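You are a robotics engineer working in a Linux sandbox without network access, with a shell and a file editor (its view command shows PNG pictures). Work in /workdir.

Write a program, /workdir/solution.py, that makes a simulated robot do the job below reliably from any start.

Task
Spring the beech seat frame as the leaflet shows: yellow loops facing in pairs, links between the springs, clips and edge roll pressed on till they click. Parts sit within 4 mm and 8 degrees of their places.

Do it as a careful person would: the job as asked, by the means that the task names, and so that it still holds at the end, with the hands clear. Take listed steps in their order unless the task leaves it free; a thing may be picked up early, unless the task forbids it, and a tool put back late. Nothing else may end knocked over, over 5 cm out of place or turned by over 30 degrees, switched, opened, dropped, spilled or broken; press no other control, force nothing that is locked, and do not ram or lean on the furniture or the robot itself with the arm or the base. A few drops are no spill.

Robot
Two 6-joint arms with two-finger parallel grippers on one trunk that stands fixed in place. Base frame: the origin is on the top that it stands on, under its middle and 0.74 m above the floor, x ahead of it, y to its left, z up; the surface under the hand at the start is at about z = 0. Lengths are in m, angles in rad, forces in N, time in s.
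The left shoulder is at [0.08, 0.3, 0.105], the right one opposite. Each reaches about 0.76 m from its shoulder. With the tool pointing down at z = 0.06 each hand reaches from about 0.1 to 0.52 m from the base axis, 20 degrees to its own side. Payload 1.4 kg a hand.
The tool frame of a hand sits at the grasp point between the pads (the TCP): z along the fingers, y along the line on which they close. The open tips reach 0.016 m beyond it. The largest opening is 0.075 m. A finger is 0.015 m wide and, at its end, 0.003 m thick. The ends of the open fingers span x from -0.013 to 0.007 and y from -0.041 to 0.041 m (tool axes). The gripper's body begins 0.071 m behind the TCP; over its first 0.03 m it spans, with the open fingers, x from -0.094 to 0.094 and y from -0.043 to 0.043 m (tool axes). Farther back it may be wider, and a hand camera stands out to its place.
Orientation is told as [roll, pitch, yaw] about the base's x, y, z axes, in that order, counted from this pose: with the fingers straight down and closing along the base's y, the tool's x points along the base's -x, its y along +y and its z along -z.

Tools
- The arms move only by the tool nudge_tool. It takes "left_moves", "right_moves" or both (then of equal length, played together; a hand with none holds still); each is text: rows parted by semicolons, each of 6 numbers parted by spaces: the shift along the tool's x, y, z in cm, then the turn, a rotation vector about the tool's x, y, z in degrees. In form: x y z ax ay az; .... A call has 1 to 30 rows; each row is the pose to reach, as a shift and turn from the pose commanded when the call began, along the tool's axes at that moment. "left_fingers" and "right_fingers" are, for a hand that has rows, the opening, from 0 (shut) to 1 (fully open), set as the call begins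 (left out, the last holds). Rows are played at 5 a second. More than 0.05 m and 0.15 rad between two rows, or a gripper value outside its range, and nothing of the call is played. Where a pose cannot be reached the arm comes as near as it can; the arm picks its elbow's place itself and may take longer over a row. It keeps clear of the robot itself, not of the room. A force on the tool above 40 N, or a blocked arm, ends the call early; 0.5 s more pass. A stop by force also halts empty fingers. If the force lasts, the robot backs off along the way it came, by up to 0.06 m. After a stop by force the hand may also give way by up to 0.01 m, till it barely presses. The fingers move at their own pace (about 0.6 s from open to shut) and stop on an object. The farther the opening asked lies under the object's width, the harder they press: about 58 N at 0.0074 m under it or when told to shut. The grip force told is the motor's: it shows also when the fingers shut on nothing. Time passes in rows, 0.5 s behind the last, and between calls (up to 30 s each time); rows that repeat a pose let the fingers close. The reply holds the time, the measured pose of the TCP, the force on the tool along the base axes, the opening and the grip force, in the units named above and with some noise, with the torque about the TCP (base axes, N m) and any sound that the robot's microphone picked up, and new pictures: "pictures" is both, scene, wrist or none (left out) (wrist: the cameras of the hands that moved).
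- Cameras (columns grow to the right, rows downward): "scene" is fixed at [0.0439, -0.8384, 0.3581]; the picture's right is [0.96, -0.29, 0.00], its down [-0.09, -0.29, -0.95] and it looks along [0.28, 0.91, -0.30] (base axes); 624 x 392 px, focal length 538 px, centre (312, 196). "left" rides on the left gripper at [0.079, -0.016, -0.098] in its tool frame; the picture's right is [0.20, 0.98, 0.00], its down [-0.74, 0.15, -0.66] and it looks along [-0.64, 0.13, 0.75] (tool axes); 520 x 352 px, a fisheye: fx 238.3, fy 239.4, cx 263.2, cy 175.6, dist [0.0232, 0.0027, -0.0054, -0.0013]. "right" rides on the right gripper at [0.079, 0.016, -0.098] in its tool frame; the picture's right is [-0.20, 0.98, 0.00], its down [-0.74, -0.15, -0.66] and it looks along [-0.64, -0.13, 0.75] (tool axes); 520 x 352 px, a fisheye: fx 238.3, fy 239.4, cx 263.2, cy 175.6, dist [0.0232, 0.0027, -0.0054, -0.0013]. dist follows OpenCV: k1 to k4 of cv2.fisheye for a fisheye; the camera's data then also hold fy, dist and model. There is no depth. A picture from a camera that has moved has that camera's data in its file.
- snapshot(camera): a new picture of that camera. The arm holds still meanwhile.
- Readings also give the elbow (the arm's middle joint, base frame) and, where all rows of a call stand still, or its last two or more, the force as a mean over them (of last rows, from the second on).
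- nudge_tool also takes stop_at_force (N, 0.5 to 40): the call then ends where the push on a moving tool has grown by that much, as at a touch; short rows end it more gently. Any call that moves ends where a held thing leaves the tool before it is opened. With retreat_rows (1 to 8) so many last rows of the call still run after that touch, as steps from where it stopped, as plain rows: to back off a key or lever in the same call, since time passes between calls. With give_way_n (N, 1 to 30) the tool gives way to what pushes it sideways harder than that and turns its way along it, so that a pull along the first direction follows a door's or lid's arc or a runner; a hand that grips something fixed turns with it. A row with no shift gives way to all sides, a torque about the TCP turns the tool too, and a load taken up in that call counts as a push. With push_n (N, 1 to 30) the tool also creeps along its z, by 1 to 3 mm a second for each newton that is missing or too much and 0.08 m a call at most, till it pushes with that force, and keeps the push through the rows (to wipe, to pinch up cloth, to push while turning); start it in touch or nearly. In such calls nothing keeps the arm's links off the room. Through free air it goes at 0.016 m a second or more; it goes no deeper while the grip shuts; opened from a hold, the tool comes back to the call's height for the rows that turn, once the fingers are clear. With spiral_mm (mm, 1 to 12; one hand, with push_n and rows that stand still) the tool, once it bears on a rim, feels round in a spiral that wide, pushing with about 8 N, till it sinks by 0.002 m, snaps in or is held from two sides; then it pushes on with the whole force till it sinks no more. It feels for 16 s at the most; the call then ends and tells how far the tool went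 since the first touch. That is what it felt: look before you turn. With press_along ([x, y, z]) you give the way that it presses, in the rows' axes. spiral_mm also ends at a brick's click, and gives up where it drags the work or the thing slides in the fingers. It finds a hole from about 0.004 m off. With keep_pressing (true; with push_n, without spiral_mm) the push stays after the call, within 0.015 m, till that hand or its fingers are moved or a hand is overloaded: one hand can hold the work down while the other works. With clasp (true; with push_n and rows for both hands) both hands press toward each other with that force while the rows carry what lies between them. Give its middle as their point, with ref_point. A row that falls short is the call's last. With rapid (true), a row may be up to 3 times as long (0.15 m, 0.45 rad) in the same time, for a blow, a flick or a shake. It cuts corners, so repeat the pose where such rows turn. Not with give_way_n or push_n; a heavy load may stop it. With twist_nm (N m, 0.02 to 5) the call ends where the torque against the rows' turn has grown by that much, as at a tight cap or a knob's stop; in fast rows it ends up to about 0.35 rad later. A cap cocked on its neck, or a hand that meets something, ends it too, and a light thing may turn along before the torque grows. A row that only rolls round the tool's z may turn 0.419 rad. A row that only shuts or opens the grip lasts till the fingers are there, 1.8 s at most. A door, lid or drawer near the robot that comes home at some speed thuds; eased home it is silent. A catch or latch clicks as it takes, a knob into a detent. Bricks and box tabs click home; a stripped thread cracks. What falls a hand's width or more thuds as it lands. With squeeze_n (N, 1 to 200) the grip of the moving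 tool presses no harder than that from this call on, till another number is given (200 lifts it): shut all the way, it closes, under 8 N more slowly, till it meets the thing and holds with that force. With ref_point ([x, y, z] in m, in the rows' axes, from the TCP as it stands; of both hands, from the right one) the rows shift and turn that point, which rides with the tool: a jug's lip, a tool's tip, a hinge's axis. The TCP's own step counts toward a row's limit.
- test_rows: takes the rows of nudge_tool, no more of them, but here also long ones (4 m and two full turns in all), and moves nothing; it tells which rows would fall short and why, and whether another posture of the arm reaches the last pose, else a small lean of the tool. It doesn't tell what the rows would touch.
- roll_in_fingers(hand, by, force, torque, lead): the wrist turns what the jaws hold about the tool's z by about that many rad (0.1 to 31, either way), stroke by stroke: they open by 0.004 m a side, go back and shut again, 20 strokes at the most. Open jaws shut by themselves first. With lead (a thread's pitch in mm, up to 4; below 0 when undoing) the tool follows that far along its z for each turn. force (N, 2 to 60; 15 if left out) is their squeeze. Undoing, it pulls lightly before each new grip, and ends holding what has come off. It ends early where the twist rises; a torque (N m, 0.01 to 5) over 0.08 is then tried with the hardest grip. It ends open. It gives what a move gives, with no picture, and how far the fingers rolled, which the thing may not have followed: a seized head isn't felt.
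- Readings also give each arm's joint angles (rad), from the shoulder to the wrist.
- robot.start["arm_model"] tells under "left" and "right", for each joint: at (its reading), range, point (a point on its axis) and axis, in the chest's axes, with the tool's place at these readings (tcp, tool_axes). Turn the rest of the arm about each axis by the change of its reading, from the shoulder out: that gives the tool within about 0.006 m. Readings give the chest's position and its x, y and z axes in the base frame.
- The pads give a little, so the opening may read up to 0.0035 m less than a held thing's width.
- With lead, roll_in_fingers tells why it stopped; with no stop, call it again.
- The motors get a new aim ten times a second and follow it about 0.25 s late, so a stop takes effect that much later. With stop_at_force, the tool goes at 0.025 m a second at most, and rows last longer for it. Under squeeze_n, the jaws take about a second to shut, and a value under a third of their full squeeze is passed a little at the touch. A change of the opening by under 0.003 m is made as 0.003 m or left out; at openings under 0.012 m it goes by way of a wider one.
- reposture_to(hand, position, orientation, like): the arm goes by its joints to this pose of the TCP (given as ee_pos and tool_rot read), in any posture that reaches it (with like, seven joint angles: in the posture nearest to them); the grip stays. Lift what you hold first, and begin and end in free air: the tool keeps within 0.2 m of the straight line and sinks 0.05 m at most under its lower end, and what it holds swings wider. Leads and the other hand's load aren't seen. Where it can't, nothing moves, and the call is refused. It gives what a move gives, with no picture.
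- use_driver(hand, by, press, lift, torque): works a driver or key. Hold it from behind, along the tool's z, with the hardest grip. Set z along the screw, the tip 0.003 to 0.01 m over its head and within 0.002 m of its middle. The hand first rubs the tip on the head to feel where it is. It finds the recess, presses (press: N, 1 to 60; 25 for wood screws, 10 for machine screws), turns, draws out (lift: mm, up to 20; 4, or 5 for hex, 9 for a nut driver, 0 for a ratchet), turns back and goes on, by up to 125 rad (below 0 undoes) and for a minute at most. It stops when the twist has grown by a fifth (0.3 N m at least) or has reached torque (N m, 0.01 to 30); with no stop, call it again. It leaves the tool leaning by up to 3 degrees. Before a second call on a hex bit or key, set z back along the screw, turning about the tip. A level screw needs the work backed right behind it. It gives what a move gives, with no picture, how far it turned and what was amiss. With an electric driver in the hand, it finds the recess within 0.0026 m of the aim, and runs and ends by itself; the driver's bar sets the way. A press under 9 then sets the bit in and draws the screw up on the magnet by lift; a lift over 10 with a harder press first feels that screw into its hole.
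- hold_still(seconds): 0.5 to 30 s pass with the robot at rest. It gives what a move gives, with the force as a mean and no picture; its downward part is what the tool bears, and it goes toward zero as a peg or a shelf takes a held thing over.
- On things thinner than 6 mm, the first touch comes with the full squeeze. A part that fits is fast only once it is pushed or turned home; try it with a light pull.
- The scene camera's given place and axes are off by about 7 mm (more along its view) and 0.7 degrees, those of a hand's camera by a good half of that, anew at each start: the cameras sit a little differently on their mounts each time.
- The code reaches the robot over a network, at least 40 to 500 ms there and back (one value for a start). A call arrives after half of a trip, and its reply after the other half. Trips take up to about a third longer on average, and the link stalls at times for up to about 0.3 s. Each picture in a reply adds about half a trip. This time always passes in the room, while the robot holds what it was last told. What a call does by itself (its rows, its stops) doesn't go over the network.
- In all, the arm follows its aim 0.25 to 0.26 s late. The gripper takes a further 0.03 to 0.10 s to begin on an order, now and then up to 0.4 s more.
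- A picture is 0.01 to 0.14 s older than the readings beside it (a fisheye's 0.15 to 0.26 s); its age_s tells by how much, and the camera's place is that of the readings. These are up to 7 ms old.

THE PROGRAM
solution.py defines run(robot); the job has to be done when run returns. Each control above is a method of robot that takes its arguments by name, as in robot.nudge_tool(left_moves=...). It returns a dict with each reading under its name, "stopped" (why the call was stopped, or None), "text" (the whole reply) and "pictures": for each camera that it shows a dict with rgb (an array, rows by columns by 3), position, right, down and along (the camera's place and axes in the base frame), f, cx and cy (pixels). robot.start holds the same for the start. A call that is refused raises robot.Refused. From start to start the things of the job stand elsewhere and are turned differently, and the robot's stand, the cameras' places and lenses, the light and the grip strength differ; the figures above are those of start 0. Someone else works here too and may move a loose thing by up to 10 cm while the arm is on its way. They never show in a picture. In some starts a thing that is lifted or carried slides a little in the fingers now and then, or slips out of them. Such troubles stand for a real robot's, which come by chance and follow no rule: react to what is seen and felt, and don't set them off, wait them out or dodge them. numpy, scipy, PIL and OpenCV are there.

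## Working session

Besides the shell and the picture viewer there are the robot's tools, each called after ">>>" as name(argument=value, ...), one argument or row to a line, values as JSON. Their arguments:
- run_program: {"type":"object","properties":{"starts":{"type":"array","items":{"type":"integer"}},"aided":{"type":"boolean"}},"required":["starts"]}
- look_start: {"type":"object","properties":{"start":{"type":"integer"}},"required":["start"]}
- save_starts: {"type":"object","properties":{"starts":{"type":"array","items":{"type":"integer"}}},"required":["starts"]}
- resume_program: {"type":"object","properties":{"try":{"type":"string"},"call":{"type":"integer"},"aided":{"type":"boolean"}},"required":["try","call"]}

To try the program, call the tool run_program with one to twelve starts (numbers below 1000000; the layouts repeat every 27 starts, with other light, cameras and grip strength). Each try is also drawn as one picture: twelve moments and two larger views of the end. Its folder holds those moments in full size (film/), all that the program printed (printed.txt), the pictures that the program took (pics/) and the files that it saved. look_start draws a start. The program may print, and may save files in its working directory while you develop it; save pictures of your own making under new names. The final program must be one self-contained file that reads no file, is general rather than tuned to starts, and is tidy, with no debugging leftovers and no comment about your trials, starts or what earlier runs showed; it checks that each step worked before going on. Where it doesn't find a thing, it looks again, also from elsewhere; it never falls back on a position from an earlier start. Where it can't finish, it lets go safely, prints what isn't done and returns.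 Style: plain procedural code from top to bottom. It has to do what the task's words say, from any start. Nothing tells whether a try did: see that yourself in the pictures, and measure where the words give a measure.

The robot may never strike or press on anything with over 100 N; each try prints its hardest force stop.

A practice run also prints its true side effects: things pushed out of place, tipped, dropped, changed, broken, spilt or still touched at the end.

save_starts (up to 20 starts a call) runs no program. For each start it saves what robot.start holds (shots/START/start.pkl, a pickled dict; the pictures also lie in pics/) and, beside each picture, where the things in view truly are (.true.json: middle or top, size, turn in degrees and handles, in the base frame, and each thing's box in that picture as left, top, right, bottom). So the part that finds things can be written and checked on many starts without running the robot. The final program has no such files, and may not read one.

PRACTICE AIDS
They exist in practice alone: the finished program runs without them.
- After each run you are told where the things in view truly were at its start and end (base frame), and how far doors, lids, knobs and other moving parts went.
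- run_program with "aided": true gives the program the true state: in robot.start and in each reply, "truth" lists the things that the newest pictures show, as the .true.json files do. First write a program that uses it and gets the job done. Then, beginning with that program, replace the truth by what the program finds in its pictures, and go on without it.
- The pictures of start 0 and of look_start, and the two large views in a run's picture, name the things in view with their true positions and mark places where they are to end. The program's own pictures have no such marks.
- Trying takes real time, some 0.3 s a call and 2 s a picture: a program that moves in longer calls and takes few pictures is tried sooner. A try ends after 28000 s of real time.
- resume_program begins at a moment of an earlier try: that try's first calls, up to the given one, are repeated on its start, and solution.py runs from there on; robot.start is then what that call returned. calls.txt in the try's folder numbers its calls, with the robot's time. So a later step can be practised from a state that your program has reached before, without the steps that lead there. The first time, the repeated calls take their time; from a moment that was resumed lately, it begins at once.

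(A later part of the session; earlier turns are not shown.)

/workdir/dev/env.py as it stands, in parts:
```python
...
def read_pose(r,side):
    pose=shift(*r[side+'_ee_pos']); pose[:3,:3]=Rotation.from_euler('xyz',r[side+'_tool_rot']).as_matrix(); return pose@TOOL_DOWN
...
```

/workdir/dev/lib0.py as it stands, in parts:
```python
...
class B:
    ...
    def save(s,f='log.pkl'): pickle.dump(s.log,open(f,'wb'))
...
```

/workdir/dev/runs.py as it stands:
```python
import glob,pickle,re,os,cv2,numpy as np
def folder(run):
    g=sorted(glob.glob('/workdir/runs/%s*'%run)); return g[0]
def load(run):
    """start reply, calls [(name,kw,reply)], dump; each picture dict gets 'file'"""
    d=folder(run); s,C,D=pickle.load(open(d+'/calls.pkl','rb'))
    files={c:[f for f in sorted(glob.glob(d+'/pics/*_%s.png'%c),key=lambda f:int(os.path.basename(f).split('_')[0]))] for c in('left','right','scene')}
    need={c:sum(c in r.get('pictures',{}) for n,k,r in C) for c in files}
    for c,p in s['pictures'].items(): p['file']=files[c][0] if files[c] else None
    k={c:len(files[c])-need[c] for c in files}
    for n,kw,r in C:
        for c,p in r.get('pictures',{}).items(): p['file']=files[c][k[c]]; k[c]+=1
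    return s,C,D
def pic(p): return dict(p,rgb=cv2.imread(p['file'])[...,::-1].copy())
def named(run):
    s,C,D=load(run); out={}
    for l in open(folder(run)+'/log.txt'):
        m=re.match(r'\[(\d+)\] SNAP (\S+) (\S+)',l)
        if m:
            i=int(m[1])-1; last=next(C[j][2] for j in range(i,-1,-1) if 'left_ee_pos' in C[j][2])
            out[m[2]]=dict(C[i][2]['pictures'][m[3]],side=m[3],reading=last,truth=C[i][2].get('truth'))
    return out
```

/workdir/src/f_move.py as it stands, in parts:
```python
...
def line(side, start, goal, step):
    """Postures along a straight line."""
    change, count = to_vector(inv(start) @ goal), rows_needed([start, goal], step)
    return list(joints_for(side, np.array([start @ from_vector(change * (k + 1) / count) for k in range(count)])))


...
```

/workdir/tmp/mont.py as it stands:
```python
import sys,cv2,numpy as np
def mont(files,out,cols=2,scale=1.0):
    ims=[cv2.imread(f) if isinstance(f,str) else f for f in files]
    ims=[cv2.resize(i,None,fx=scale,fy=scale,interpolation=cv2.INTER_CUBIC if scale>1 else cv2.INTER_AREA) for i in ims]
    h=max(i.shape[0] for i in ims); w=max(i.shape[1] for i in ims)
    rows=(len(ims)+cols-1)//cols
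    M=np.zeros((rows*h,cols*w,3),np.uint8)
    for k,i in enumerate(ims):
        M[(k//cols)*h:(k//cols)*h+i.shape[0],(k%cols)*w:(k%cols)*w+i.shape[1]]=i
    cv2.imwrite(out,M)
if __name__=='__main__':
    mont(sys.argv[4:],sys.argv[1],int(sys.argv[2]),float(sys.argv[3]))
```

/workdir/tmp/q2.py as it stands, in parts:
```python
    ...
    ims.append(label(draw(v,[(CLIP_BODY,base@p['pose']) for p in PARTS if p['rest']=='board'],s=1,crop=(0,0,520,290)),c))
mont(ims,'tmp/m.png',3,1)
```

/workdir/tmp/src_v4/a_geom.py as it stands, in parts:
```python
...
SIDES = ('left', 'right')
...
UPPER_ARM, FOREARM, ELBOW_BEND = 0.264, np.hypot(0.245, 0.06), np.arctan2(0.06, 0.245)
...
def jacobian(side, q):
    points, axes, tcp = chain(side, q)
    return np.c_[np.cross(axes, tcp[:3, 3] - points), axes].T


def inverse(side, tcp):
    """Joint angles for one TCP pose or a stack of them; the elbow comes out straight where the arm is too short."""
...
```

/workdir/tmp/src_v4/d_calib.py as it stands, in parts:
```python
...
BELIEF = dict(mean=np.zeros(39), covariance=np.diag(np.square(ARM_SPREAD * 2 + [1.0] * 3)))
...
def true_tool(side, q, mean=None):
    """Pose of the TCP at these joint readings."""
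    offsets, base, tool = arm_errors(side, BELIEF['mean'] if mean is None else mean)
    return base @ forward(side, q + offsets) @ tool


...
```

```bash
cd /workdir; cat src/b_shapes.py src/g_world.py
```

```text
# ---------------------------------------------------------------- shapes (m)

WIRE = 0.002
FRAME_TOP, POCKET_FLOOR, BOARD_TOP = 0.032, 0.0275, 0.020
POCKETS = (-0.093, -0.031, 0.031, 0.093)
SPRING_END, PEG_X, PEG_Y = 0.11025, 0.110, -0.146


def box(x0, x1, y0, y1, z0, z1):
    return np.array([(x, y, z) for x in (x0, x1) for y in (y0, y1) for z in (z0, z1)])


def ring(x, y, z, radius):
    angles = np.arange(20) * np.pi / 10
    return np.c_[x + radius * np.cos(angles), y + radius * np.sin(angles), np.full(20, z)]


def rounded_box(x, y, z0, z1, radius):
    ball = np.concatenate([ring(0, 0, radius * np.sin(a), radius * np.cos(a))[::2] for a in np.linspace(-1.5, 1.5, 7)])
    core = box(radius - x, x - radius, radius - y, y - radius, z0 + radius, z1 - radius)
    return (core[:, None] + ball).reshape(-1, 3)


def border(x, y, z, count=24, middle=0.0):
    """Points round a rectangle of half sizes x and y."""
    corners = np.array([(-x, -y), (x, -y), (x, y), (-x, y), (-x, -y)]) + (0, middle)
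    arc = np.r_[0, np.cumsum(length(np.diff(corners, axis=0)))]
    stops = (np.arange(count) + 0.5) * arc[-1] / count
    return np.c_[np.interp(stops, arc, corners[:, 0]), np.interp(stops, arc, corners[:, 1]), np.full(count, z)]


# A shape is made of convex 'pieces' or of a bent 'line', and may bear 'details' of other colours. Its 'marks' tell which colour shows where,
# 'key' is the point by whose colour it is first noticed, and 'period' the turn after which it looks the same.
# 'grips' lists the hand's level pose on it, the width held and a penalty; 'tips' is how low the fingers reach on it.

def frame_shape():
    """Origin on the table in the middle of the opening, x along the pocket rails, the pegs at -y."""
    pieces = [box(s * 0.132, s * 0.160, -0.160, 0.140, 0, FRAME_TOP) for s in (-1, 1)]
    lands = np.r_[-0.16, np.add.outer(POCKETS, (-0.0235, 0.0235)).ravel(), 0.16].reshape(-1, 2)
    holes = []
    for s, outer in ((-1, 0.160), (1, 0.140)):
        pieces += [box(-0.16, 0.16, s * 0.09, s * outer, 0, POCKET_FLOOR),
                   box(-0.16, 0.16, s * 0.1138, s * outer, 0, FRAME_TOP)]
        pieces += [box(x0, x1, s * 0.09, s * 0.115, 0.02, FRAME_TOP) for x0, x1 in lands]
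        holes += [(ring(x, s * (SPRING_END + y), z, 0.0032), 'hole')
                  for x in POCKETS for y, z in ((-0.01, POCKET_FLOOR), (0.01, FRAME_TOP))]
    pieces += [np.r_[ring(x, PEG_Y, FRAME_TOP, 0.004), ring(x, PEG_Y, 0.043, 0.004)] for x in (-PEG_X, PEG_X)]
    marks = dict(wood=np.r_[border(0.152, 0.142, FRAME_TOP, 32, -0.01), border(0.14, 0.098, 0.03, 32)],
                 table=np.r_[border(0.18, 0.17, 0.016, 32, -0.01), border(0.112, 0.07, 0.016)])
    return dict(name='frame', colour='wood', pieces=pieces, details=holes, marks=marks, period=2 * np.pi,
                key=('wood', (0, 0, FRAME_TOP)), area=0.006, scatter=0.07, tips=0.014,
                grips=[(flat(x, y, np.pi / 2), 0.028, 10 * abs(y + 0.01)) for x in (-0.146, 0.146) for y in (-0.055, -0.01, 0.035)])


def board_shape():
    """The board that holds the clips: origin on the table under its middle, y along it."""
    marks = dict(wood=np.r_[border(0.05, 0.084, BOARD_TOP), border(0.002, 0.08, BOARD_TOP, 8)],
                 table=border(0.069, 0.104, 0.01))
    return dict(name='board', colour='wood', pieces=[box(-0.055, 0.055, -0.09, 0.09, 0, BOARD_TOP)], marks=marks,
                period=np.pi, key=('wood', (0, 0, BOARD_TOP)), area=0.003, scatter=0.03)


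def spring_shape():
    """Origin under its middle, y along it, the yellow loop at +x."""
    pitch, radius, arm = 0.0245, 0.01225, 0.0076
    angles = np.linspace(-np.pi / 2, np.pi / 2, 14)
    line = [(-0.018, -SPRING_END)]
    for loop in range(-4, 5):
        side = 1 - 2 * (loop % 2)
        line += [(side * (arm + radius * np.cos(a)), loop * pitch + radius * np.sin(a)) for a in angles]
    line = np.array(line + [(-0.018, SPRING_END)])
    arc = np.r_[0, np.cumsum(length(np.diff(line, axis=0)))]
    x, y = (np.interp(np.linspace(0, arc[-1], 200), arc, column) for column in line.T)
    line = np.c_[x, y, np.interp(np.abs(y), (0.041, 0.049, 0.0735, 0.086), (0.0186, 0.0168, 0.0059, WIRE))]
    marks = dict(wire=line[::3], yellow=line[96:104], table=line[::11] * (-1, 1, 1) * (0.4, 1, 1))
    grips = [(shift(0, loop * pitch, -0.005 * (abs(loop) == 2)), 0.0285, loop ** 2) for loop in (0, -1, 1, -2, 2)]
    return dict(name='spring', colour='wire', line=line, marks=marks, period=2 * np.pi,
                key=('yellow', (0.016, 0, 0.0186)), area=0.00003, scatter=0.002,
                count=4, grips=grips, tips=0.010, entry=0.0045, clicks=False)


def clip_shape():
    """Origin in the middle of its body's underside, x along it."""
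    pins = [np.r_[ring(x, 0, 0.001, 0.0027), ring(x, 0, -0.011, 0.0027), ring(x, 0, -0.014, 0.0012)] for x in (-0.01, 0.01)]
    return dict(name='clip', colour='white', pieces=[rounded_box(0.016, 0.008, 0, 0.012, 0.0018)] + pins, period=np.pi,
                count=8, grips=[(shift(), 0.016, 0), (turn(2, np.pi / 2), 0.032, 0.3)], tips=0.003, entry=0.014, clicks=True)


def link_shape():
    """Origin under its middle, x along it."""
    feet = [np.r_[ring(x, 0, 0.01, 0.008), ring(x, 0, 0.003, 0.008), ring(x, 0, 0, 0.006)] for x in (-0.0226, 0.0226)]
    marks = dict(red=border(0.028, 0.005, 0.017, 16), table=border(0.042, 0.02, 0.01))
    return dict(name='link', colour='red', pieces=[rounded_box(0.032, 0.009, 0.0088, 0.019, 0.002)] + feet, marks=marks,
                period=np.pi, key=('red', (0, 0, 0.015)), area=0.0004, scatter=0.008,
                count=4, grips=[(shift(), 0.018, 0), (turn(2, np.pi / 2), 0.064, 0.8)], tips=0.0105, entry=0.0088, clicks=False)


def roll_shape():
    """Origin in the middle of its underside, x along it."""
    arc = np.linspace(0, np.pi, 13)
    profile = [(-0.0124, 0), (0.0124, 0), *zip(0.0124 * np.cos(arc), 0.016 + 0.009 * np.sin(arc))]
    marks = dict(blue=np.r_[border(0.148, 0.006, 0.015), [(-0.15, 0, 0.015), (0.15, 0, 0.015)] * 3],
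                 table=np.r_[border(0.17, 0.027, 0.012), [(-0.168, 0, 0.012), (0.168, 0, 0.012)] * 3])
    return dict(name='edge roll', colour='blue', pieces=[np.array([(x, y, z) for x in (-0.155, 0.155) for y, z in profile])],
                marks=marks, period=np.pi, key=('blue', (0, 0, 0.015)), area=0.0015, scatter=0.04,
                count=1, grips=[(shift(x), 0.025, 80 * abs(x)) for x in (0, -0.035, 0.035, -0.07, 0.07)], tips=0.005, entry=0.012, clicks=True)


FINGER = 1e-3 * np.array([(15.8, 6.3, 0.2, 2.8, -3.6, 0.1), (4.6, 6.3, 0.2, 4.7, -14.2, 0.1), (-9.5, 6.3, 0.8, 7.2, -26.8, 0.7),
                          (-53.2, 6.3, 3.6, 25.2, -58.7, 2.8), (-64.0, 6.3, 4.5, 25.5, -63.0, 4.5)])
GRIPPER_BODY = dict(pieces=[box(-0.07, 0.007, -0.075, 0.075, -0.095, -0.0635)])


def finger_shape(width, sections=FINGER):
    """Both fingers in the tool's axes, from their three-cornered sections."""
    slices = [[np.array([(x, side * (width / 2 + y), z) for x, y in ((front, inner), (front, outer), (back, heel))])
               for z, front, inner, outer, back, heel in sections] for side in (-1, 1)]
    return dict(colour='dark', pieces=[np.r_[a, b] for finger in slices for a, b in zip(finger, finger[1:])])


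FRAME, BOARD, SPRING = frame_shape(), board_shape(), spring_shape()
CLIP, LINK, ROLL = clip_shape(), link_shape(), roll_shape()

CLIP_BODY = dict(CLIP, pieces=CLIP['pieces'][:1])
BOARD_CLIP = dict(colour='white', pieces=[CLIP['pieces'][0] + BOARD_TOP * UP], key=('white', (0, 0, 0.028)), area=0.0003, scatter=0.005,
                  marks=dict(white=border(0.013, 0.005, 0.029), not_white=border(0.027, 0.019, 0.026)))

SLOTS = [shift(x, y, BOARD_TOP) for x in (-0.028, 0.028) for y in (-0.069, -0.023, 0.023, 0.069)]

# The leaflet's steps: which kind of part goes to which poses on the frame.
STEPS = [(SPRING, [flat(x, 0, 0, POCKET_FLOOR) for x in POCKETS[::2]]),
         (SPRING, [flat(x, 0, np.pi, POCKET_FLOOR) for x in POCKETS[1::2]]),
         (CLIP, [flat(x, y, np.pi / 2, FRAME_TOP) for x in POCKETS for y in (-SPRING_END, SPRING_END)]),
         (LINK, [shift(x, 0, 0.0393) for x in (-0.062, 0.062)]),
         (LINK, [shift(0, y, 0.0393) for y in (-0.0245, 0.0245)]),
         (ROLL, [shift(0, PEG_Y, FRAME_TOP)])]


# ---------------------------------------------------------------- finding things

# A part has a shape and a pose on what it rests on: the table, the board, the frame, or the 'left' or 'right' hand.
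PARTS = []
WORLD = dict(board=None, unknown=np.zeros(MAP_POINTS.shape[:2]))
WIDE, NARROW = (12, 9, 6, 4, 3, 2, 2), (5, 3, 2, 2)
LYING = (0.005, 0.005, 0.002, 0.006, 0.006, 0.06)


def base_pose(rest):
    return tool_now(rest) if rest in SIDES else frame_pose() if rest == 'frame' else WORLD['board'] if rest == 'board' else np.eye(4)


def where(part):
    return base_pose(part['rest']) @ part['pose']


def parts_of(shape):
    return [part for part in PARTS if part['shape'] is shape]


def loose(shape):
    return [part for part in parts_of(shape) if part['rest'] == 'table']


def held_by(side):
    return next((part for part in PARTS if part['rest'] == side), None)


def forget(part):
    PARTS[:] = [other for other in PARTS if other is not part]


def things(but=None):
    """Shapes and poses of the parts."""
    return [(part['shape'], where(part)) for part in PARTS if part is not but]


def heights_without(part):
    fixtures = [(FRAME, frame_pose())] + [(BOARD, WORLD['board'])] * (WORLD['board'] is not None)
    return relief(fixtures + things(part))


def level(pose):
    return flat(*pose[:2, 3], yaw_of(pose))


def apart(a, b):
    return length(a[:2, 3] - b[:2, 3])


def find_mount(side, picture):
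    """Where the camera sits on the hand, from the open fingers in its picture."""
    nominal = inv(read_pose(SESSION['reply'], side)) @ camera_pose(picture)
    view = make_view(picture, nominal)
    view['blind'] = blank(view)
    view['blind'][245:] = 1
    found = fit([view], finger_shape(ARMS[side]['width']), np.eye(4), [0.004] * 6, reaches=(16, *WIDE), about=nominal)
    log('mount', side, round(found['share'], 2), to_vector(found['pose']) * 1e3)  # dev
    ARMS[side].update(nominal=nominal, mount=inv(found['pose']) @ nominal)


def fit_frame(view, guess, reaches=WIDE):
    return fit([view], FRAME, guess, [0.012] * 3 + [0.04] * 3, things(), reaches, about=view['camera'])


def worth(found):
    return found['seen'] * found['share'] ** 2


def hunt_frame(view):
    """Fits of the frame wherever this view shows something like it, either way round."""
    matches = [best_match(view, FRAME, spot) for spot in spots(view, FRAME)]
    return [fit_frame(view, pose @ flip) for pose, score in matches if score > 0.15 for flip in (np.eye(4), flat(0, -0.02, np.pi))]


def sight_frame(view):
    """The frame's pose as this view shows it, or None. The arm's errors are learnt from it as well."""
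    found = max((fit_frame(aim(view), frame_pose(), reaches) for reaches in (NARROW, WIDE)), key=worth)
    if found['share'] < 0.8:
        others = [other for other in hunt_frame(view) if abs(wrap(yaw_of(other['pose']) - BELIEF['mean'][-1])) < 1.0]
        found = max([found] + others, key=worth)
    if found['share'] < 0.63 or found['seen'] < 40:
        log('no frame', round(found['share'], 2), found['seen'])  # dev
        return None
    if not learn(view, found):
        if found['seen'] < 120 or found['share'] < 0.7:
            return None
        doubt_frame(0.05, 0.2)
        if not learn(view, found):
            doubt_arm(view['side'])
            if not learn(view, found):
                return None
    return fit([aim(view)], FRAME, frame_pose(), [0.0007] * 3 + [0.003] * 3, things(), NARROW, about=view['camera'])['pose']


def sightings(view, shape):
    """Fits of all things of a shape that lie on the table beside the frame in this view, the best first."""
    finds = []
    for spot in spots(view, shape):
        pose, score = best_match(view, shape, spot)
        if score > 0.45 and np.any(np.abs((inv(frame_pose()) @ pose)[:2, 3] + (0, 0.01)) > (0.16, 0.15)):
            found = fit([view], shape, pose, LYING, reaches=NARROW)
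            finds += [dict(found, merit=score * found['share'], view=view)] * int(found['share'] > 0.55)
    finds.sort(key=lambda found: -found['merit'])
    return [found for k, found in enumerate(finds) if all(apart(found['pose'], better['pose']) > 0.022 for better in finds[:k])]


def nearest_alike(shape, pose, former):
    return min(alike(shape, pose), key=lambda pose: abs(yaw_of(inv(former) @ pose)))


def note_parts(views, shape):
    """Match the loose parts of a shape in these views with the known ones, or add them; True once all are known.

    A part's place counts as sure once it has been seen from close by.
    """
    matched = []
    for found in sorted([found for view in views for found in sightings(view, shape)], key=lambda found: -found['merit']):
        pose, camera = level(found['pose']), found['view']['camera']
        near = [part for part in loose(shape) if apart(part['pose'], pose) < 0.045 and (id(part), id(camera)) not in matched]
        if not near and len(parts_of(shape)) < shape['count']:
            log('  found', shape['name'], to_vector(pose)[[0, 1, 5]].round(3), round(found['merit'], 2))  # dev
            near = [dict(shape=shape, pose=pose, rest='table', sure=False)]
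            PARTS.extend(near)
        if near:
            part = min(near, key=lambda part: apart(part['pose'], pose))
            matched.append((id(part), id(camera)))
            if len(views) == 1 and apart(camera, pose) < 1.6 * camera[2, 3] and found['share'] > 0.7:
                log('  sure', shape['name'], to_vector(pose)[[0, 1, 5]].round(3), round(apart(pose, part['pose']) * 1e3), round(found['merit'], 2), round(found['share'], 2))  # dev
                part.update(pose=nearest_alike(shape, pose, part['pose']), sure=True)
    return len(parts_of(shape)) == shape['count']


def place_board(views):
    """Note where these views show the board with the clips; False where they don't."""
    finds = [found for view in views for found in sightings(view, BOARD)]
    if finds:
        pose = level(max(finds, key=lambda found: found['merit'])['pose'])
        log('  found board', to_vector(pose)[[0, 1, 5]].round(3))  # dev
        if WORLD['board'] is None:
            PARTS.extend(dict(shape=CLIP, pose=slot, rest='board') for slot in SLOTS)
        WORLD['board'] = nearest_alike(BOARD, pose, pose if WORLD['board'] is None else WORLD['board'])
    return bool(finds)


def track(view, shape, guess):
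    """The pose of a thing on the table where this view shows it near a guess, else None."""
    found = fit([view], shape, guess, (0.0007, *LYING[1:]) if shape is ROLL else LYING, reaches=WIDE[1:])
    log('track', shape['name'], round(float(found['share']), 2), int(found['seen']), round(apart(found['pose'], guess) * 1e3))  # dev
    return found['pose'] if found['share'] > 0.6 and found['seen'] > 25 else None


def sight_base(rest, view):
    """The pose of the frame or of the board as a view shows it, or None."""
    if rest == 'frame':
        return sight_frame(view)
    bodies = [(apply(clip['pose'], CLIP['pieces'][0]), 'white') for clip in PARTS if clip['rest'] == 'board']
    pose = track(view, dict(BOARD, details=bodies), WORLD['board'])
    WORLD['board'] = WORLD['board'] if pose is None else level(pose)
    return pose


def stray_clips(part, view, base):
    """Fits of clips that stand on the board near this one's slot and are none of the others, the nearest first."""
    slot, others = where(part), [where(clip) for clip in parts_of(CLIP) if clip is not part]
    poses = [base @ level(inv(base) @ found['pose']) @ shift(z=BOARD_TOP) for found in sightings(view, BOARD_CLIP)]
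    return [fit([view], CLIP_BODY, nearest_alike(CLIP, pose, slot), (0.003, 0.003, 0.0005, 0.01, 0.01, 0.1), reaches=NARROW)
            for pose in sorted(poses, key=lambda pose: apart(pose, slot))
            if apart(pose, slot) < 0.12 and all(apart(pose, other) > 0.015 for other in others)]


def refit(part, view, base):
    """The pose of a part on the frame or on the board, which this view shows at the pose 'base'; None where it isn't seen."""
    shape, on_board = part['shape'], part['rest'] == 'board'
    spread = [0.0005] * 3 + [0.01] * 3 if on_board else [0.002] * 3 + [0.03] * 3
    found = fit([view], CLIP_BODY if shape is CLIP else shape, base @ part['pose'], spread, reaches=NARROW)
    if found['share'] < 0.45:
        if shape is CLIP:
            others = stray_clips(part, view, base) if on_board and found['expected'] > 20 else []
        else:
            others = [fit([view], shape, base @ part['pose'], [0.006] * 3 + [0.15] * 3, reaches=(20, 16, *WIDE))]
        log('OTHERS', round(found['share'], 2), [(round(other['share'], 2), other['seen']) for other in others])  # dev
        found = next((other for other in others if other['share'] > 0.65 and other['seen'] > 30), None)
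        if found is None:
            return None
    log('relocate', round(found['share'], 2), found['seen'], (to_vector(inv(base @ part['pose']) @ found['pose']) * 1e3).round(1))  # dev
    if not on_board or apart(found['pose'], base @ part['pose']) > 0.004:
        part['pose'] = inv(base) @ found['pose']
    return found['pose']


def relocate(part, view):
    """A resting part's pose as a close view shows it. Where it doesn't, None; a frame or board that has gone is then searched for."""
    if part['rest'] == 'table':
        pose = track(view, part['shape'], part['pose'])
        part.update(sure=pose is not None, pose=part['pose'] if pose is None else level(pose))
        return pose
    base = sight_base(part['rest'], view)
    if base is None:
        find_base(part['rest'])
        return None
    return refit(part, view, base)


def vantage(side, point, roll):
    """A tool pose from which the camera has a point well in view."""
    yaw = np.arctan2(*(point - BASE[side][:2])[::-1]) + roll
    polar = to_polar(side, flat(*point, yaw, CARRY) @ shift(-0.09) @ TOOL_DOWN)
    return from_polar(side, np.r_[polar[0], np.clip(polar[1], 0.2, 0.4), polar[2:5], np.clip(polar[5], -1.8, 1.8)])


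def look_around(pose):
    """Views of a place from two sides, then of the rest of the table, nearest places first."""
    grid = [flat(x, y, 0) for x in (0.25, 0.5) for y in np.linspace(-0.6, 0.6, 7)]
    for k, place in enumerate([pose, pose @ turn(2, np.pi / 2)] + sorted(grid, key=lambda place: apart(place, pose))):
        side = SIDES[int(place[1, 3] < 0)]
        heading = np.arctan2(*(place[:2, 3] - BASE[side][:2])[::-1])
        tool = vantage(side, place[:2, 3], wrap(yaw_of(place) + np.pi / 2 - heading, np.pi) if k < 2 else 0)
        if k == 0 or clearance(WORLD['unknown'], tool, np.r_[HAND, finger_points(0.075)]) > 0:
            take_turn(side)
            travel(side, tool, True, opening=None if held_by(side) else 0.075)
            yield look(side)


def search(shape, near):
    """Look for missing parts of a shape until all are found."""
    log('SEARCH', shape['name'], near[:2, 3])  # dev
    for view in look_around(near):
        if note_parts([view], shape):
            return


def find_base(rest):
    """Look for the frame or the board until a view shows it: that view and its pose there, or None."""
    log('FIND', rest)  # dev
    for view in look_around(frame_pose() if base_pose(rest) is None else base_pose(rest)):
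        base = None if base_pose(rest) is None else sight_base(rest, view)
        if base is None and rest == 'board' and place_board([view]):
            base = sight_base(rest, view)
        if base is not None:
            return view, base
    return None


def make_sure(shape):
    """Look from close by at those loose parts of a shape whose places aren't sure; one that isn't there is searched for."""
    for _ in range(2 * shape['count']):
        part = next((part for part in loose(shape) if not part['sure']), None)
        if part is None:
            return
        note_parts([next(look_around(part['pose']))], shape)
        if not part['sure']:
            forget(part)
            search(shape, part['pose'])


def survey():
    """Views of the whole table from high up, taken by the two hands in turn."""
    tour = [(55, -90), (0, -90), (-45, -90), (-40, 0), (30, 0)]
    views = []
    for k in range(len(tour)):
        for side, first in zip(SIDES, (0, 2)):
            heading, roll = -MIRROR[side] * np.radians(tour[(first + k) % len(tour)])
            radius, height, lean = (0.25, 0.43, 0.38) if roll else (0.17, 0.37, 0)
            wrist = flat(*BASE[side][:2], heading) @ shift(radius, 0, height) @ turn(1, -0.38) @ turn(2, roll) @ turn(1, lean)
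            travel(side, wrist @ TOOL_DOWN @ shift(*WRIST_TO_TCP), opening=0.075)
            views.append(look(side))
    return views


def calibrate(views):
    """Find the frame and learn both arms' errors from it; the views gain some close ones. False where there is no frame."""
    finds, more = [found for view in views for found in hunt_frame(view)], look_around(shift(0.35))
    while not any(found['share'] > 0.7 and found['seen'] > 150 for found in finds):
        view = next(more, None)
        if view is None:
            return False
        views.append(view)
        finds = hunt_frame(view)
    pose = max(finds, key=worth)['pose']
    BELIEF['mean'][-3:] = *pose[:2, 3], yaw_of(pose)
    for view in views:
        sight_frame(view)
    for side in SIDES:
        take_turn(side)
        for roll in (-1.3, 0, 1.3):
            travel(side, vantage(side, frame_pose()[:2, 3], roll))
            views.append(look(side))
            sight_frame(views[-1])
    return True


def map_obstacles(views):
    """Take whatever the views show to be neither bare table nor a known thing for an obstacle, the higher the wider it is.

    A margin round the robot's columns counts as one, too.
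    """
    bare = np.max([overhead(view, 'table', 0) for view in views], axis=0) > 0
    known = cv2.dilate(heights_without(None), np.ones((15, 15), np.uint8)) > 0
    depth = CELL * (cv2.distanceTransform((~(bare | known)).astype(np.uint8), cv2.DIST_L2, 3) - 2)
    columns = np.any([length(MAP_POINTS - BASE[side][:2]) < 0.075 for side in SIDES], axis=0)
    WORLD['unknown'] = np.clip(1.7 * depth, 0.17 * columns, 0.6)


def take_stock(views):
    """Note the parts that the views show, and what else rises from the table."""
    views = [aim(view) for view in views]
    for shape in (SPRING, LINK, ROLL):
        note_parts(views, shape)
    place_board(views)
    map_obstacles(views)
```

```bash
cd /workdir; cat dev/rec.py; cat tmp/q4.py; cat dev/env.py | head -60; cat src/d_calib.py; cat dev/exp_wrist.py
```

```text
# ---- dev recorder (never part of the final program)
import pickle as _pk, builtins as _bi, traceback as _tb, copy as _cp
_LOG = open('log.txt', 'w')
DUMP = dict(views=[])
def log(*a):
    with np.printoptions(precision=4, suppress=True, linewidth=200):
        _bi.print('[%d]' % len(_CALLS), *a, file=_LOG, flush=True)
_CALLS = []
def _strip(r):
    r = dict(r)
    r['pictures'] = {c: {k: v for k, v in p.items() if k != 'rgb'} for c, p in r.get('pictures', {}).items()}
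    return r
def _state():
    return _cp.deepcopy((BELIEF, ARMS_light(), [dict(p, shape=p['shape']['name']) for p in PARTS], WORLD['board']))
def ARMS_light(): return {s: {k: v for k, v in a.items() if k != 'held'} for s, a in ARMS.items()}
class _Rec:
    def __init__(s, robot):
        s._r = robot; s.start = robot.start; s.Refused = robot.Refused
    def __getattr__(s, name):
        def call(**kw):
            if name == 'snapshot': DUMP['views'].append((len(_CALLS) + 1, _state()))
            try:
                r = getattr(s._r, name)(**kw)
            except s._r.Refused as e:
                _CALLS.append((name, kw, {'refused': str(e)})); log('REFUSED', name, e); raise
            _CALLS.append((name, kw, _strip(r)))
            if name != 'snapshot':
                extra = [l for l in r['text'].split('\n') if not l.startswith(('time', 'left_', 'right_', 'chest', 'left joints', 'right joints'))]
                if extra or r.get('stopped'): log('TEXT', extra, r.get('stopped'))
            return r
        return call
_inner_run = run
def run(robot):
    rec = _Rec(robot)
    try:
        _inner_run(rec)
    except Exception:
        log(_tb.format_exc()); _bi.print('CRASH', _tb.format_exc()[-600:])
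    finally:
        DUMP['end'] = _state(); DUMP['unknown'] = WORLD['unknown']
        if 'cal' in DUMP: del DUMP['cal']
        _pk.dump((_strip(robot.start), _CALLS, DUMP), open('calls.pkl', 'wb'))
exec(open('/workdir/dev/env.py').read())
def path(r,calls,side):
    s,C,D=runs.load(r); v=at(r,calls[0])
    for i in calls:
        n,k,rep=C[i-1]
        prev=[c[2] for c in C[:i-1] if side+'_ee_pos' in c[2]][-1]
        c0=read_pose(prev,side)
        rows=np.array([x.split() for x in k[side+'_moves'].split(';')],float)/np.repeat([100,180/np.pi],3)
        for x in rows[::2]:
            q=inverse(side,c0@from_vector(x)); T=true_tool(side,q)
            print(i,(T[:3,3]*1e3).round(0),'polar',to_polar(side,T).round(2),'q',q.round(2),'unk %.2f'%clearance(WORLD['unknown'],T,HAND))
path('025_start47',[161,162],'left')
# free-air force readings against elbow bend
A=[]
for r in sorted(os.listdir('runs')):
    if r[:3] in('024','025'):
        s,C,D=runs.load(r)
        for n,k,rep in C:
            for h in SIDES:
                if h+'_moves' in k and h+'_ee_pos' in rep and rep[h+'_ee_pos'][2]>0.09:
                    A.append((inverse(h,read_pose(rep,h))[2]-ELBOW_BEND,length(np.array(rep[h+'_force']))))
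A=np.array(A)
for lo,hi in((0,.15),(.15,.25),(.25,.35),(.35,.45),(.45,.6),(.6,1),(1,3)):
    m=(A[:,0]>lo)&(A[:,0]<=hi); print(lo,hi,m.sum(),A[m,1].max(initial=0).round(1))
import sys,glob,pickle,os,time
sys.path.insert(0,'/workdir/dev'); sys.path.insert(0,'/workdir/tmp')
for _f in sorted(glob.glob('/workdir/src/*.py')): exec(compile(open(_f).read(),_f,'exec'))
from mont import mont
import runs
np.set_printoptions(precision=2,suppress=True,linewidth=200)
def read_pose(r,side):
    pose=shift(*r[side+'_ee_pos']); pose[:3,:3]=Rotation.from_euler('xyz',r[side+'_tool_rot']).as_matrix(); return pose@TOOL_DOWN
def old(run):
    out={}
    for n,c,r,l in pickle.load(open(f'/workdir/runs/{run}/log.pkl','rb')):
        if c!='both': out[n]=dict(r['pictures'][c],side=c,reading=l,truth=r.get('truth'))
    return out
def draw(view,items,crop=(0,0,520,352),s=2,edges=True,gamma=1):
    im=(view['rgb'][crop[1]:crop[3],crop[0]:crop[2],::-1]/255)**gamma*255
    im=cv2.resize(im.astype(np.uint8),None,fx=s,fy=s,interpolation=cv2.INTER_CUBIC)
    for it in items:
        shape,pose=it[:2]; clear=clear_pixels(view,it[2] if len(it)>2 else ())
        P,px,n,c=edge_model(view,shape,pose,clear,True)
        if len(P)<3: continue
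        o,w=find_edges(view,px,n,c,2,clear)
        for p,oo,ww in zip(px,o,w):
            u,v=np.round((p-crop[:2]+.5)*s-.5).astype(int)
            col=(0,255,0) if ww>0.3 and abs(oo)<0.5 else (0,255,255) if ww>0.3 and abs(oo)<1 else (255,0,255) if ww>0.3 else (0,0,255)
            if 0<=u<im.shape[1]-1 and 0<=v<im.shape[0]-1: im[v:v+1+(s>1.4),u:u+1+(s>1.4)]=col
    return im
def mount_of(p,width=0.075):
    M=inv(read_pose(p['reading'],p['side']))@camera_pose(p); v=make_view(p,M); v['blind']=blank(v); v['blind'][245:]=1
    X=fit([v],finger_shape(width),np.eye(4),[.004]*3+[.004]*3,reaches=(16,12,9,6,4,3,2,2),about=M)['pose']; return inv(X)@M
def start_pic(st,h): return dict(st['pictures'][h],side=h,reading=st)
def tview(p,M,T=None):
    T=read_pose(p['reading'],p['side']) if T is None else T
    v=make_view(p,T@M); v['tool']=T; v['blind']=blind_spot(v,T,p['reading'][p['side']+'_grip_width']); return v
def shapefit(make,x,items,sig,reaches=(4,3,2,2,2,2),spread=[.004]*3+[.05]*3):
    """items: [view,pose,covers]; x in mm"""
    from scipy.spatial import cKDTree
    x=np.array(x,float); n=len(x)
    def res(v,X,x,E):
        P,px,nn,c=edge_model(v,make(x*1e-3),X,np.ones((352,520),np.uint8),True); i=cKDTree(px).query(E)[1]; return ((E-px[i])*nn[i]).sum(1)
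    for reach in reaches:
        N=n+6*len(items); H=np.eye(N)*1e-9; g=np.zeros(N); R=[]
        for k,(v,X,cov) in enumerate(items):
            cl=clear_pixels(v,cov); P,px,nn,c=edge_model(v,make(x*1e-3),X,cl,True); o,w=find_edges(v,px,nn,c,reach,cl); E=(px+nn*o[:,None])[w>0.4]
            sl=slice(n+6*k,n+6*k+6); H[sl,sl]+=np.diag(1/np.array(spread)**2)
            if len(E)<10: continue
            r=res(v,X,x,E); J=np.zeros((len(r),N)); R.append(r)
            for j in range(n): d=np.eye(n)[j]*0.3; J[:,j]=(res(v,X,x+d,E)-res(v,X,x-d,E))/0.6
            for j in range(6): d=np.eye(6)[j]*(3e-4 if j<3 else 5e-3); J[:,n+6*k+j]=(res(v,X@from_vector(d),x,E)-res(v,X@from_vector(-d),x,E))/2/d[j]
            w=1/(1+(r/(reach/4))**2); H+=J.T*w@J; g-=J.T*w@r
        H[:n,:n]+=np.diag(1/np.array(sig,float)**2); d=np.linalg.solve(H,g); x=x+d[:n]
        for k,it in enumerate(items): it[1]=it[1]@from_vector(d[n+6*k:n+6*k+6])
    print('fit',x,'+-',np.sqrt(np.diag(np.linalg.inv(H))[:n]),'res',np.median(np.abs(np.concatenate(R)))); return x
def recentre(v,X,mid,colour,rad=45):
    c=project(v,apply(X,np.array(mid))); yy,xx=np.indices((352,520))
    for _ in range(4):
        m=(v['colours'][colour]>0.6)&(np.hypot(xx-c[0],yy-c[1])<rad)&(v['blind']==0); c=np.array([xx[m].mean(),yy[m].mean()])
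    import cam
    d=v['camera'][:3,:3]@cam.ray_c(dict(f=v['focal'][0],fy=v['focal'][1],cx=v['centre'][0],cy=v['centre'][1],dist=v['dist']),c)
    p=apply(X,np.array(mid)); e=v['camera'][:3,3]; return shift(*(e+d*length(p-e)-p))@X



# ---------------------------------------------------------------- where the hands truly are

# One Kalman filter holds, for each arm, six joint offsets and the errors of its base and its tool,
# and then the frame's x, y and yaw.
ARM_ERRORS = {'left': slice(0, 18), 'right': slice(18, 36)}
ARM_SPREAD = [0.04] * 6 + [0.012] * 3 + [0.02] * 3 + [0.001] * 3 + [0.005] * 3
BELIEF = dict(mean=np.zeros(39), covariance=np.diag(np.square(ARM_SPREAD * 2 + [1.0] * 3)))
ARMS = {side: dict(sag=np.zeros(6)) for side in SIDES}


def arm_errors(side, mean):
    errors = mean[ARM_ERRORS[side]]
    return errors[:6], shift(*BASE[side]) @ from_vector(errors[6:12]) @ shift(*-BASE[side]), from_vector(errors[12:])


def true_tool(side, q, mean=None):
    """Pose of the TCP at these joint readings."""
    offsets, base, tool = arm_errors(side, BELIEF['mean'] if mean is None else mean)
    return base @ forward(side, q + offsets) @ tool


def joints_for(side, tools):
    """Joint readings at which the TCP truly has these poses."""
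    offsets, base, tool = arm_errors(side, BELIEF['mean'])
    return inverse(side, inv(base) @ tools @ inv(tool)) - offsets


def frame_pose():
    return flat(*BELIEF['mean'][-3:])


def doubt_frame(metres, radians):
    BELIEF['covariance'][-3:, -3:] += np.diag(np.square([metres, metres, radians]))


def doubt_arm(side):
    BELIEF['covariance'][ARM_ERRORS[side], ARM_ERRORS[side]] += np.diag(np.square(ARM_SPREAD)) * 0.01


def aim(view):
    """Give a view its camera's pose by the present belief."""
    view['tool'] = true_tool(view['side'], view['q'])
    view['camera'] = view['tool'] @ ARMS[view['side']]['mount']
    return view


def learn(view, found):
    """Update the belief from a fit of the frame about the camera; False where it doesn't agree."""
    side, seen = view['side'], inv(view['camera']) @ found['pose']
    noise = found['covariance'] + np.diag(np.square([0.0005] * 3 + [0.002] * 3))
    prior, covariance = BELIEF['mean'], BELIEF['covariance']
    mean = prior
    for _ in range(3):
        misses = np.array([to_vector(seen @ inv(flat(*m[-3:])) @ true_tool(side, view['q'], m) @ ARMS[side]['mount'])
                           for m in np.r_[[mean], mean + 1e-5 * np.eye(39)]])
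        slopes = (misses[1:] - misses[0]).T / 1e-5
        surprise, weights = slopes @ (mean - prior) - misses[0], np.linalg.inv(slopes @ covariance @ slopes.T + noise)
        gain = covariance @ slopes.T @ weights
        mean = prior + gain @ surprise
    log('learn', side, 'chi %.1f' % (surprise @ weights @ surprise), 'share %.2f' % found['share'], found['seen'])  # dev
    if surprise @ weights @ surprise > 45:
        return False
    BELIEF.update(mean=mean, covariance=covariance - gain @ slopes @ covariance)
    return True


def run(robot):
    SESSION['robot'] = robot
    note(robot.start)
    side = 'left'
    anchor(side)
    for q2, q3, q4, q5 in ((0.25, 1.38, 1.5, 1.55), (0.6, 0.85, 1.5, 1.55), (0.82, 0.52, 1.5, 1.5), (0.82, 0.52, 1.3, 1.5), (0.8, 0.62, 1.5, 1.5)):
        play(side, [np.array([-0.6, q2, q3, q4, q5, 0])]); anchor(side)
        out = []
        for k, q6 in enumerate((0.3, 0.6, 0.9, 1.2, 1.5, 0.9, 0, -0.6, -1.2, 0)):
            goal = np.array([-0.6 + 0.4 * q6, q2, q3, q4, q5, q6])
            ok = play(side, list(np.linspace(ARMS[side]['command'], goal, 4)[1:]))
            log((q2, q3, q4), q6, ok, (ARMS[side]['q'] - goal).round(2), SESSION['reply']['left_force'], SESSION['reply']['left_torque'])
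            if not ok: anchor(side)
```

```bash
cd /workdir; cat > tmp/q5.py <<'E'
exec(open('/workdir/dev/env.py').read())
import matplotlib; matplotlib.use('Agg'); import matplotlib.pyplot as plt
A=[]
for ri,r in enumerate(sorted(os.listdir('runs'))):
    if r[:3] in('023','024','025'):
        s,C,D=runs.load(r)
        for n,k,rep in C:
            for h in SIDES:
                if h+'_moves' in k and h+'_ee_pos' in rep and rep[h+'_ee_pos'][2]>0.07:
                    q=inverse(h,read_pose(rep,h)); tau=jacobian(h,q).T@np.r_[rep[h+'_force'],rep[h+'_torque']]
                    A.append((*q,tau[3],ri,h=='left',rep[h+'_ee_pos'][2]))
A=np.array(A); np.save('tmp/q5.npy',A)
f,ax=plt.subplots(1,2,figsize=(13,5.5))
for a,m in zip(ax,(A[:,8]==1,A[:,8]==0)):
    B=A[m]; B=B[np.argsort(np.abs(B[:,6]))]
    s=a.scatter(B[:,2]-ELBOW_BEND,B[:,3],c=np.abs(B[:,6]),s=8,cmap='jet',vmax=1.5); a.set_ylim(.9,1.6); a.set_xlim(0,1.8)
    b=np.linspace(.2,1.8,50); a.plot(b,1.52-.1/b,'k')
plt.colorbar(s); plt.tight_layout(); plt.savefig('tmp/m.png',dpi=80)
E
python3 tmp/q5.py
```

```text
Traceback (most recent call last):
  File "/workdir/tmp/q5.py", line 2, in <module>
    import matplotlib; matplotlib.use('Agg'); import matplotlib.pyplot as plt
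    ^^^^^^^^^^^^^^^^^
ModuleNotFoundError: No module named 'matplotlib'
```

```bash
cd /workdir; python3 - <<'E'
s=open('tmp/q5.py').read().replace("import matplotlib; matplotlib.use('Agg'); import matplotlib.pyplot as plt\n","")
s=s[:s.index('f,ax=')]+'''
im=np.full((460,1200,3),255,np.uint8)
def P(b,q,o): return (int(o+b/1.8*580),int(450-(q-.9)/.7*440))
for o,m in zip((10,610),(A[:,8]==1,A[:,8]==0)):
    for b in np.arange(0,1.81,.2): cv2.line(im,P(b,.9,o),P(b,1.6,o),(220,220,220)); cv2.putText(im,'%.1f'%b,P(b,.9,o),0,.4,(0,0,0))
    for q in np.arange(.9,1.61,.1): cv2.line(im,P(0,q,o),P(1.8,q,o),(220,220,220)); cv2.putText(im,'%.1f'%q,P(0,q,o),0,.4,(0,0,0))
    B=A[m]; B=B[np.argsort(np.abs(B[:,6]))]
    for x in B:
        c=cv2.applyColorMap(np.uint8([[min(255,abs(x[6])/1.5*255)]]),cv2.COLORMAP_JET)[0,0].tolist()
        if x[3]>.9 and x[2]-ELBOW_BEND<1.8: cv2.circle(im,P(x[2]-ELBOW_BEND,x[3],o),2,c,-1)
    for b in np.linspace(.15,1.8,200): cv2.circle(im,P(b,1.52-.1/b,o),1,(0,0,0),-1)
cv2.imwrite('tmp/m.png',im)
'''
open('tmp/q5.py','w').write(s)
E
python3 tmp/q5.py
```

```text
(no output)
```

View /workdir/tmp/m.png

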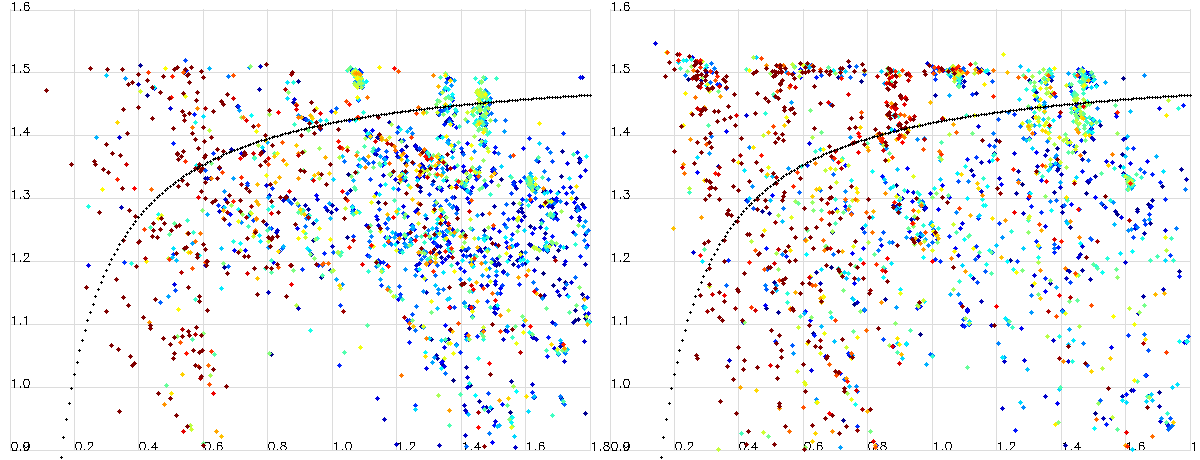

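```bash
cd /workdir; grep -n "def at" -A14 dev/env.py; cat > tmp/q6.py <<'E'
exec(open('/workdir/dev/env.py').read())
s,C,D=runs.load('025_start47'); BELIEF.update(D['end'][0])
print(BELIEF['mean'][:18]*1e3)
s,C,D=runs.load('026_start47')
for i,(n,k,rep) in enumerate(C):
    if i%2 and 'left_ee_pos' in rep:
        q=inverse('left',read_pose(rep,'left')); print(i+1,q,inverse('left',true_tool('left',q)))
E
python3 tmp/q6.py
```

```text
71:def at(run,call):
72-    """restore the program's state at the snapshot numbered call (as in log.txt) and give its view"""
73-    if run not in _R: _R[run]=runs.load(run)
74-    s,C,D=_R[run]; i,(B,A,P,b)=[x for x in D['views'] if x[0]<=call][-1]
75-    import copy; B,A,P=copy.deepcopy((B,A,P))
76-    BELIEF.update(B); WORLD.update(board=b,unknown=D['unknown']); PARTS[:]=[dict(p,shape=SH[p['shape']]) for p in P]
77-    for h in SIDES: ARMS[h].update(A[h])
78-    side=C[i-1][1]['camera']; p=runs.pic(C[i-1][2]['pictures'][side])
79-    class R:
80-        def snapshot(s,camera): return dict(pictures={side:p})
81-    SESSION['robot']=R(); v=look(side); v['call']=i; return v
82-def label(im,t): cv2.putText(im,str(t),(5,18),0,0.6,(0,255,255),1); return im
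[-12.73  -1.16   0.04 131.29  25.28 -19.17   9.83  -2.89  -9.08  14.34  -4.95   2.6   -1.43  -0.44  -1.11  -0.83  -0.76   0.85]
2 [-0.6   0.26  1.37  1.45  1.56 -0.02] [-0.58  0.28  1.36  1.56  1.6  -0.01]
4 [-0.48  0.25  1.38  1.45  1.56  0.29] [-0.47  0.27  1.38  1.56  1.59  0.3 ]
6 [-0.25  0.24  1.38  1.44  1.55  0.89] [-0.24  0.27  1.37  1.55  1.59  0.89]
8 [-0.    0.24  1.39  1.44  1.55  1.5 ] [-0.    0.27  1.37  1.55  1.59  1.5 ]
10 [-0.59  0.26  1.37  1.45  1.56  0.01] [-0.58  0.28  1.37  1.56  1.59  0.02]
12 [-1.08  0.27  1.36  1.47  1.56 -1.19] [-1.06  0.26  1.39  1.57  1.58 -1.18]
14 [-0.6   0.58  0.89  1.41  1.54  0.  ] [-0.59  0.59  0.87  1.52  1.58  0.01]
16 [-0.49  0.59  0.85  1.39  1.55  0.29] [-0.48  0.61  0.82  1.51  1.59  0.29]
18 [-0.24  0.59  0.85  1.38  1.54  0.89] [-0.24  0.62  0.81  1.5   1.59  0.89]
20 [-0.    0.59  0.84  1.36  1.55  1.5 ] [-0.01  0.63  0.8   1.49  1.59  1.49]
22 [-0.59  0.6   0.87  1.41  1.55  0.01] [-0.58  0.62  0.86  1.53  1.59  0.01]
24 [-1.08  0.63  0.82  1.46  1.55 -1.19] [-1.07  0.61  0.86  1.55  1.58 -1.19]
26 [-0.61  0.8   0.52  1.32  1.51 -0.01] [-0.6   0.83  0.48  1.45  1.55 -0.01]
28 [-0.48  0.83  0.51  1.29  1.5   0.29] [-0.48  0.88  0.42  1.45  1.55  0.29]
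30 [-0.24  0.81  0.53  1.24  1.5   0.89] [-0.24  0.87  0.42  1.4   1.55  0.88]
32 [-0.04  0.83  0.53  1.19  1.51  1.42] [-0.04  0.92  0.38  1.37  1.55  1.41]
34 [-0.23  0.83  0.54  1.27  1.51  0.91] [-0.23  0.91  0.4   1.44  1.55  0.9 ]
36 [-0.83  0.87  0.49  1.37  1.51 -0.59] [-0.82  0.87  0.5   1.48  1.54 -0.59]
38 [-0.6   0.82  0.51  1.31  1.5  -0.01] [-0.6   0.84  0.47  1.44  1.54 -0.01]
40 [-0.6   0.83  0.5   1.28  1.49 -0.  ] [-0.59  0.87  0.45  1.42  1.53 -0.  ]
42 [-0.36  0.81  0.54  1.26  1.5   0.59] [-0.36  0.86  0.44  1.42  1.54  0.58]
44 [-0.12  0.81  0.53  1.22  1.5   1.2 ] [-0.12  0.89  0.41  1.39  1.54  1.18]
46 [-0.24  0.84  0.53  1.25  1.5   0.9 ] [-0.24  0.92  0.39  1.43  1.54  0.89]
48 [-0.84  0.82  0.55  1.3   1.5  -0.59] [-0.83  0.82  0.56  1.4   1.54 -0.59]
50 [-0.61  0.8   0.53  1.29  1.5  -0.01] [-0.6   0.83  0.49  1.42  1.54 -0.01]
52 [-0.61  0.83  0.59  1.32  1.5  -0.01] [-0.6   0.86  0.54  1.45  1.55 -0.01]
54 [-0.36  0.78  0.66  1.32  1.51  0.6 ] [-0.36  0.83  0.59  1.47  1.55  0.59]
56 [-0.12  0.79  0.63  1.29  1.5   1.2 ] [-0.13  0.85  0.54  1.44  1.55  1.18]
58 [-0.24  0.81  0.61  1.29  1.5   0.9 ] [-0.24  0.87  0.51  1.45  1.54  0.89]
60 [-0.84  0.8   0.64  1.4   1.5  -0.59] [-0.83  0.8   0.64  1.51  1.54 -0.59]
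62 [-0.6   0.77  0.64  1.35  1.5  -0.  ] [-0.59  0.79  0.6   1.48  1.54 -0.  ]
```

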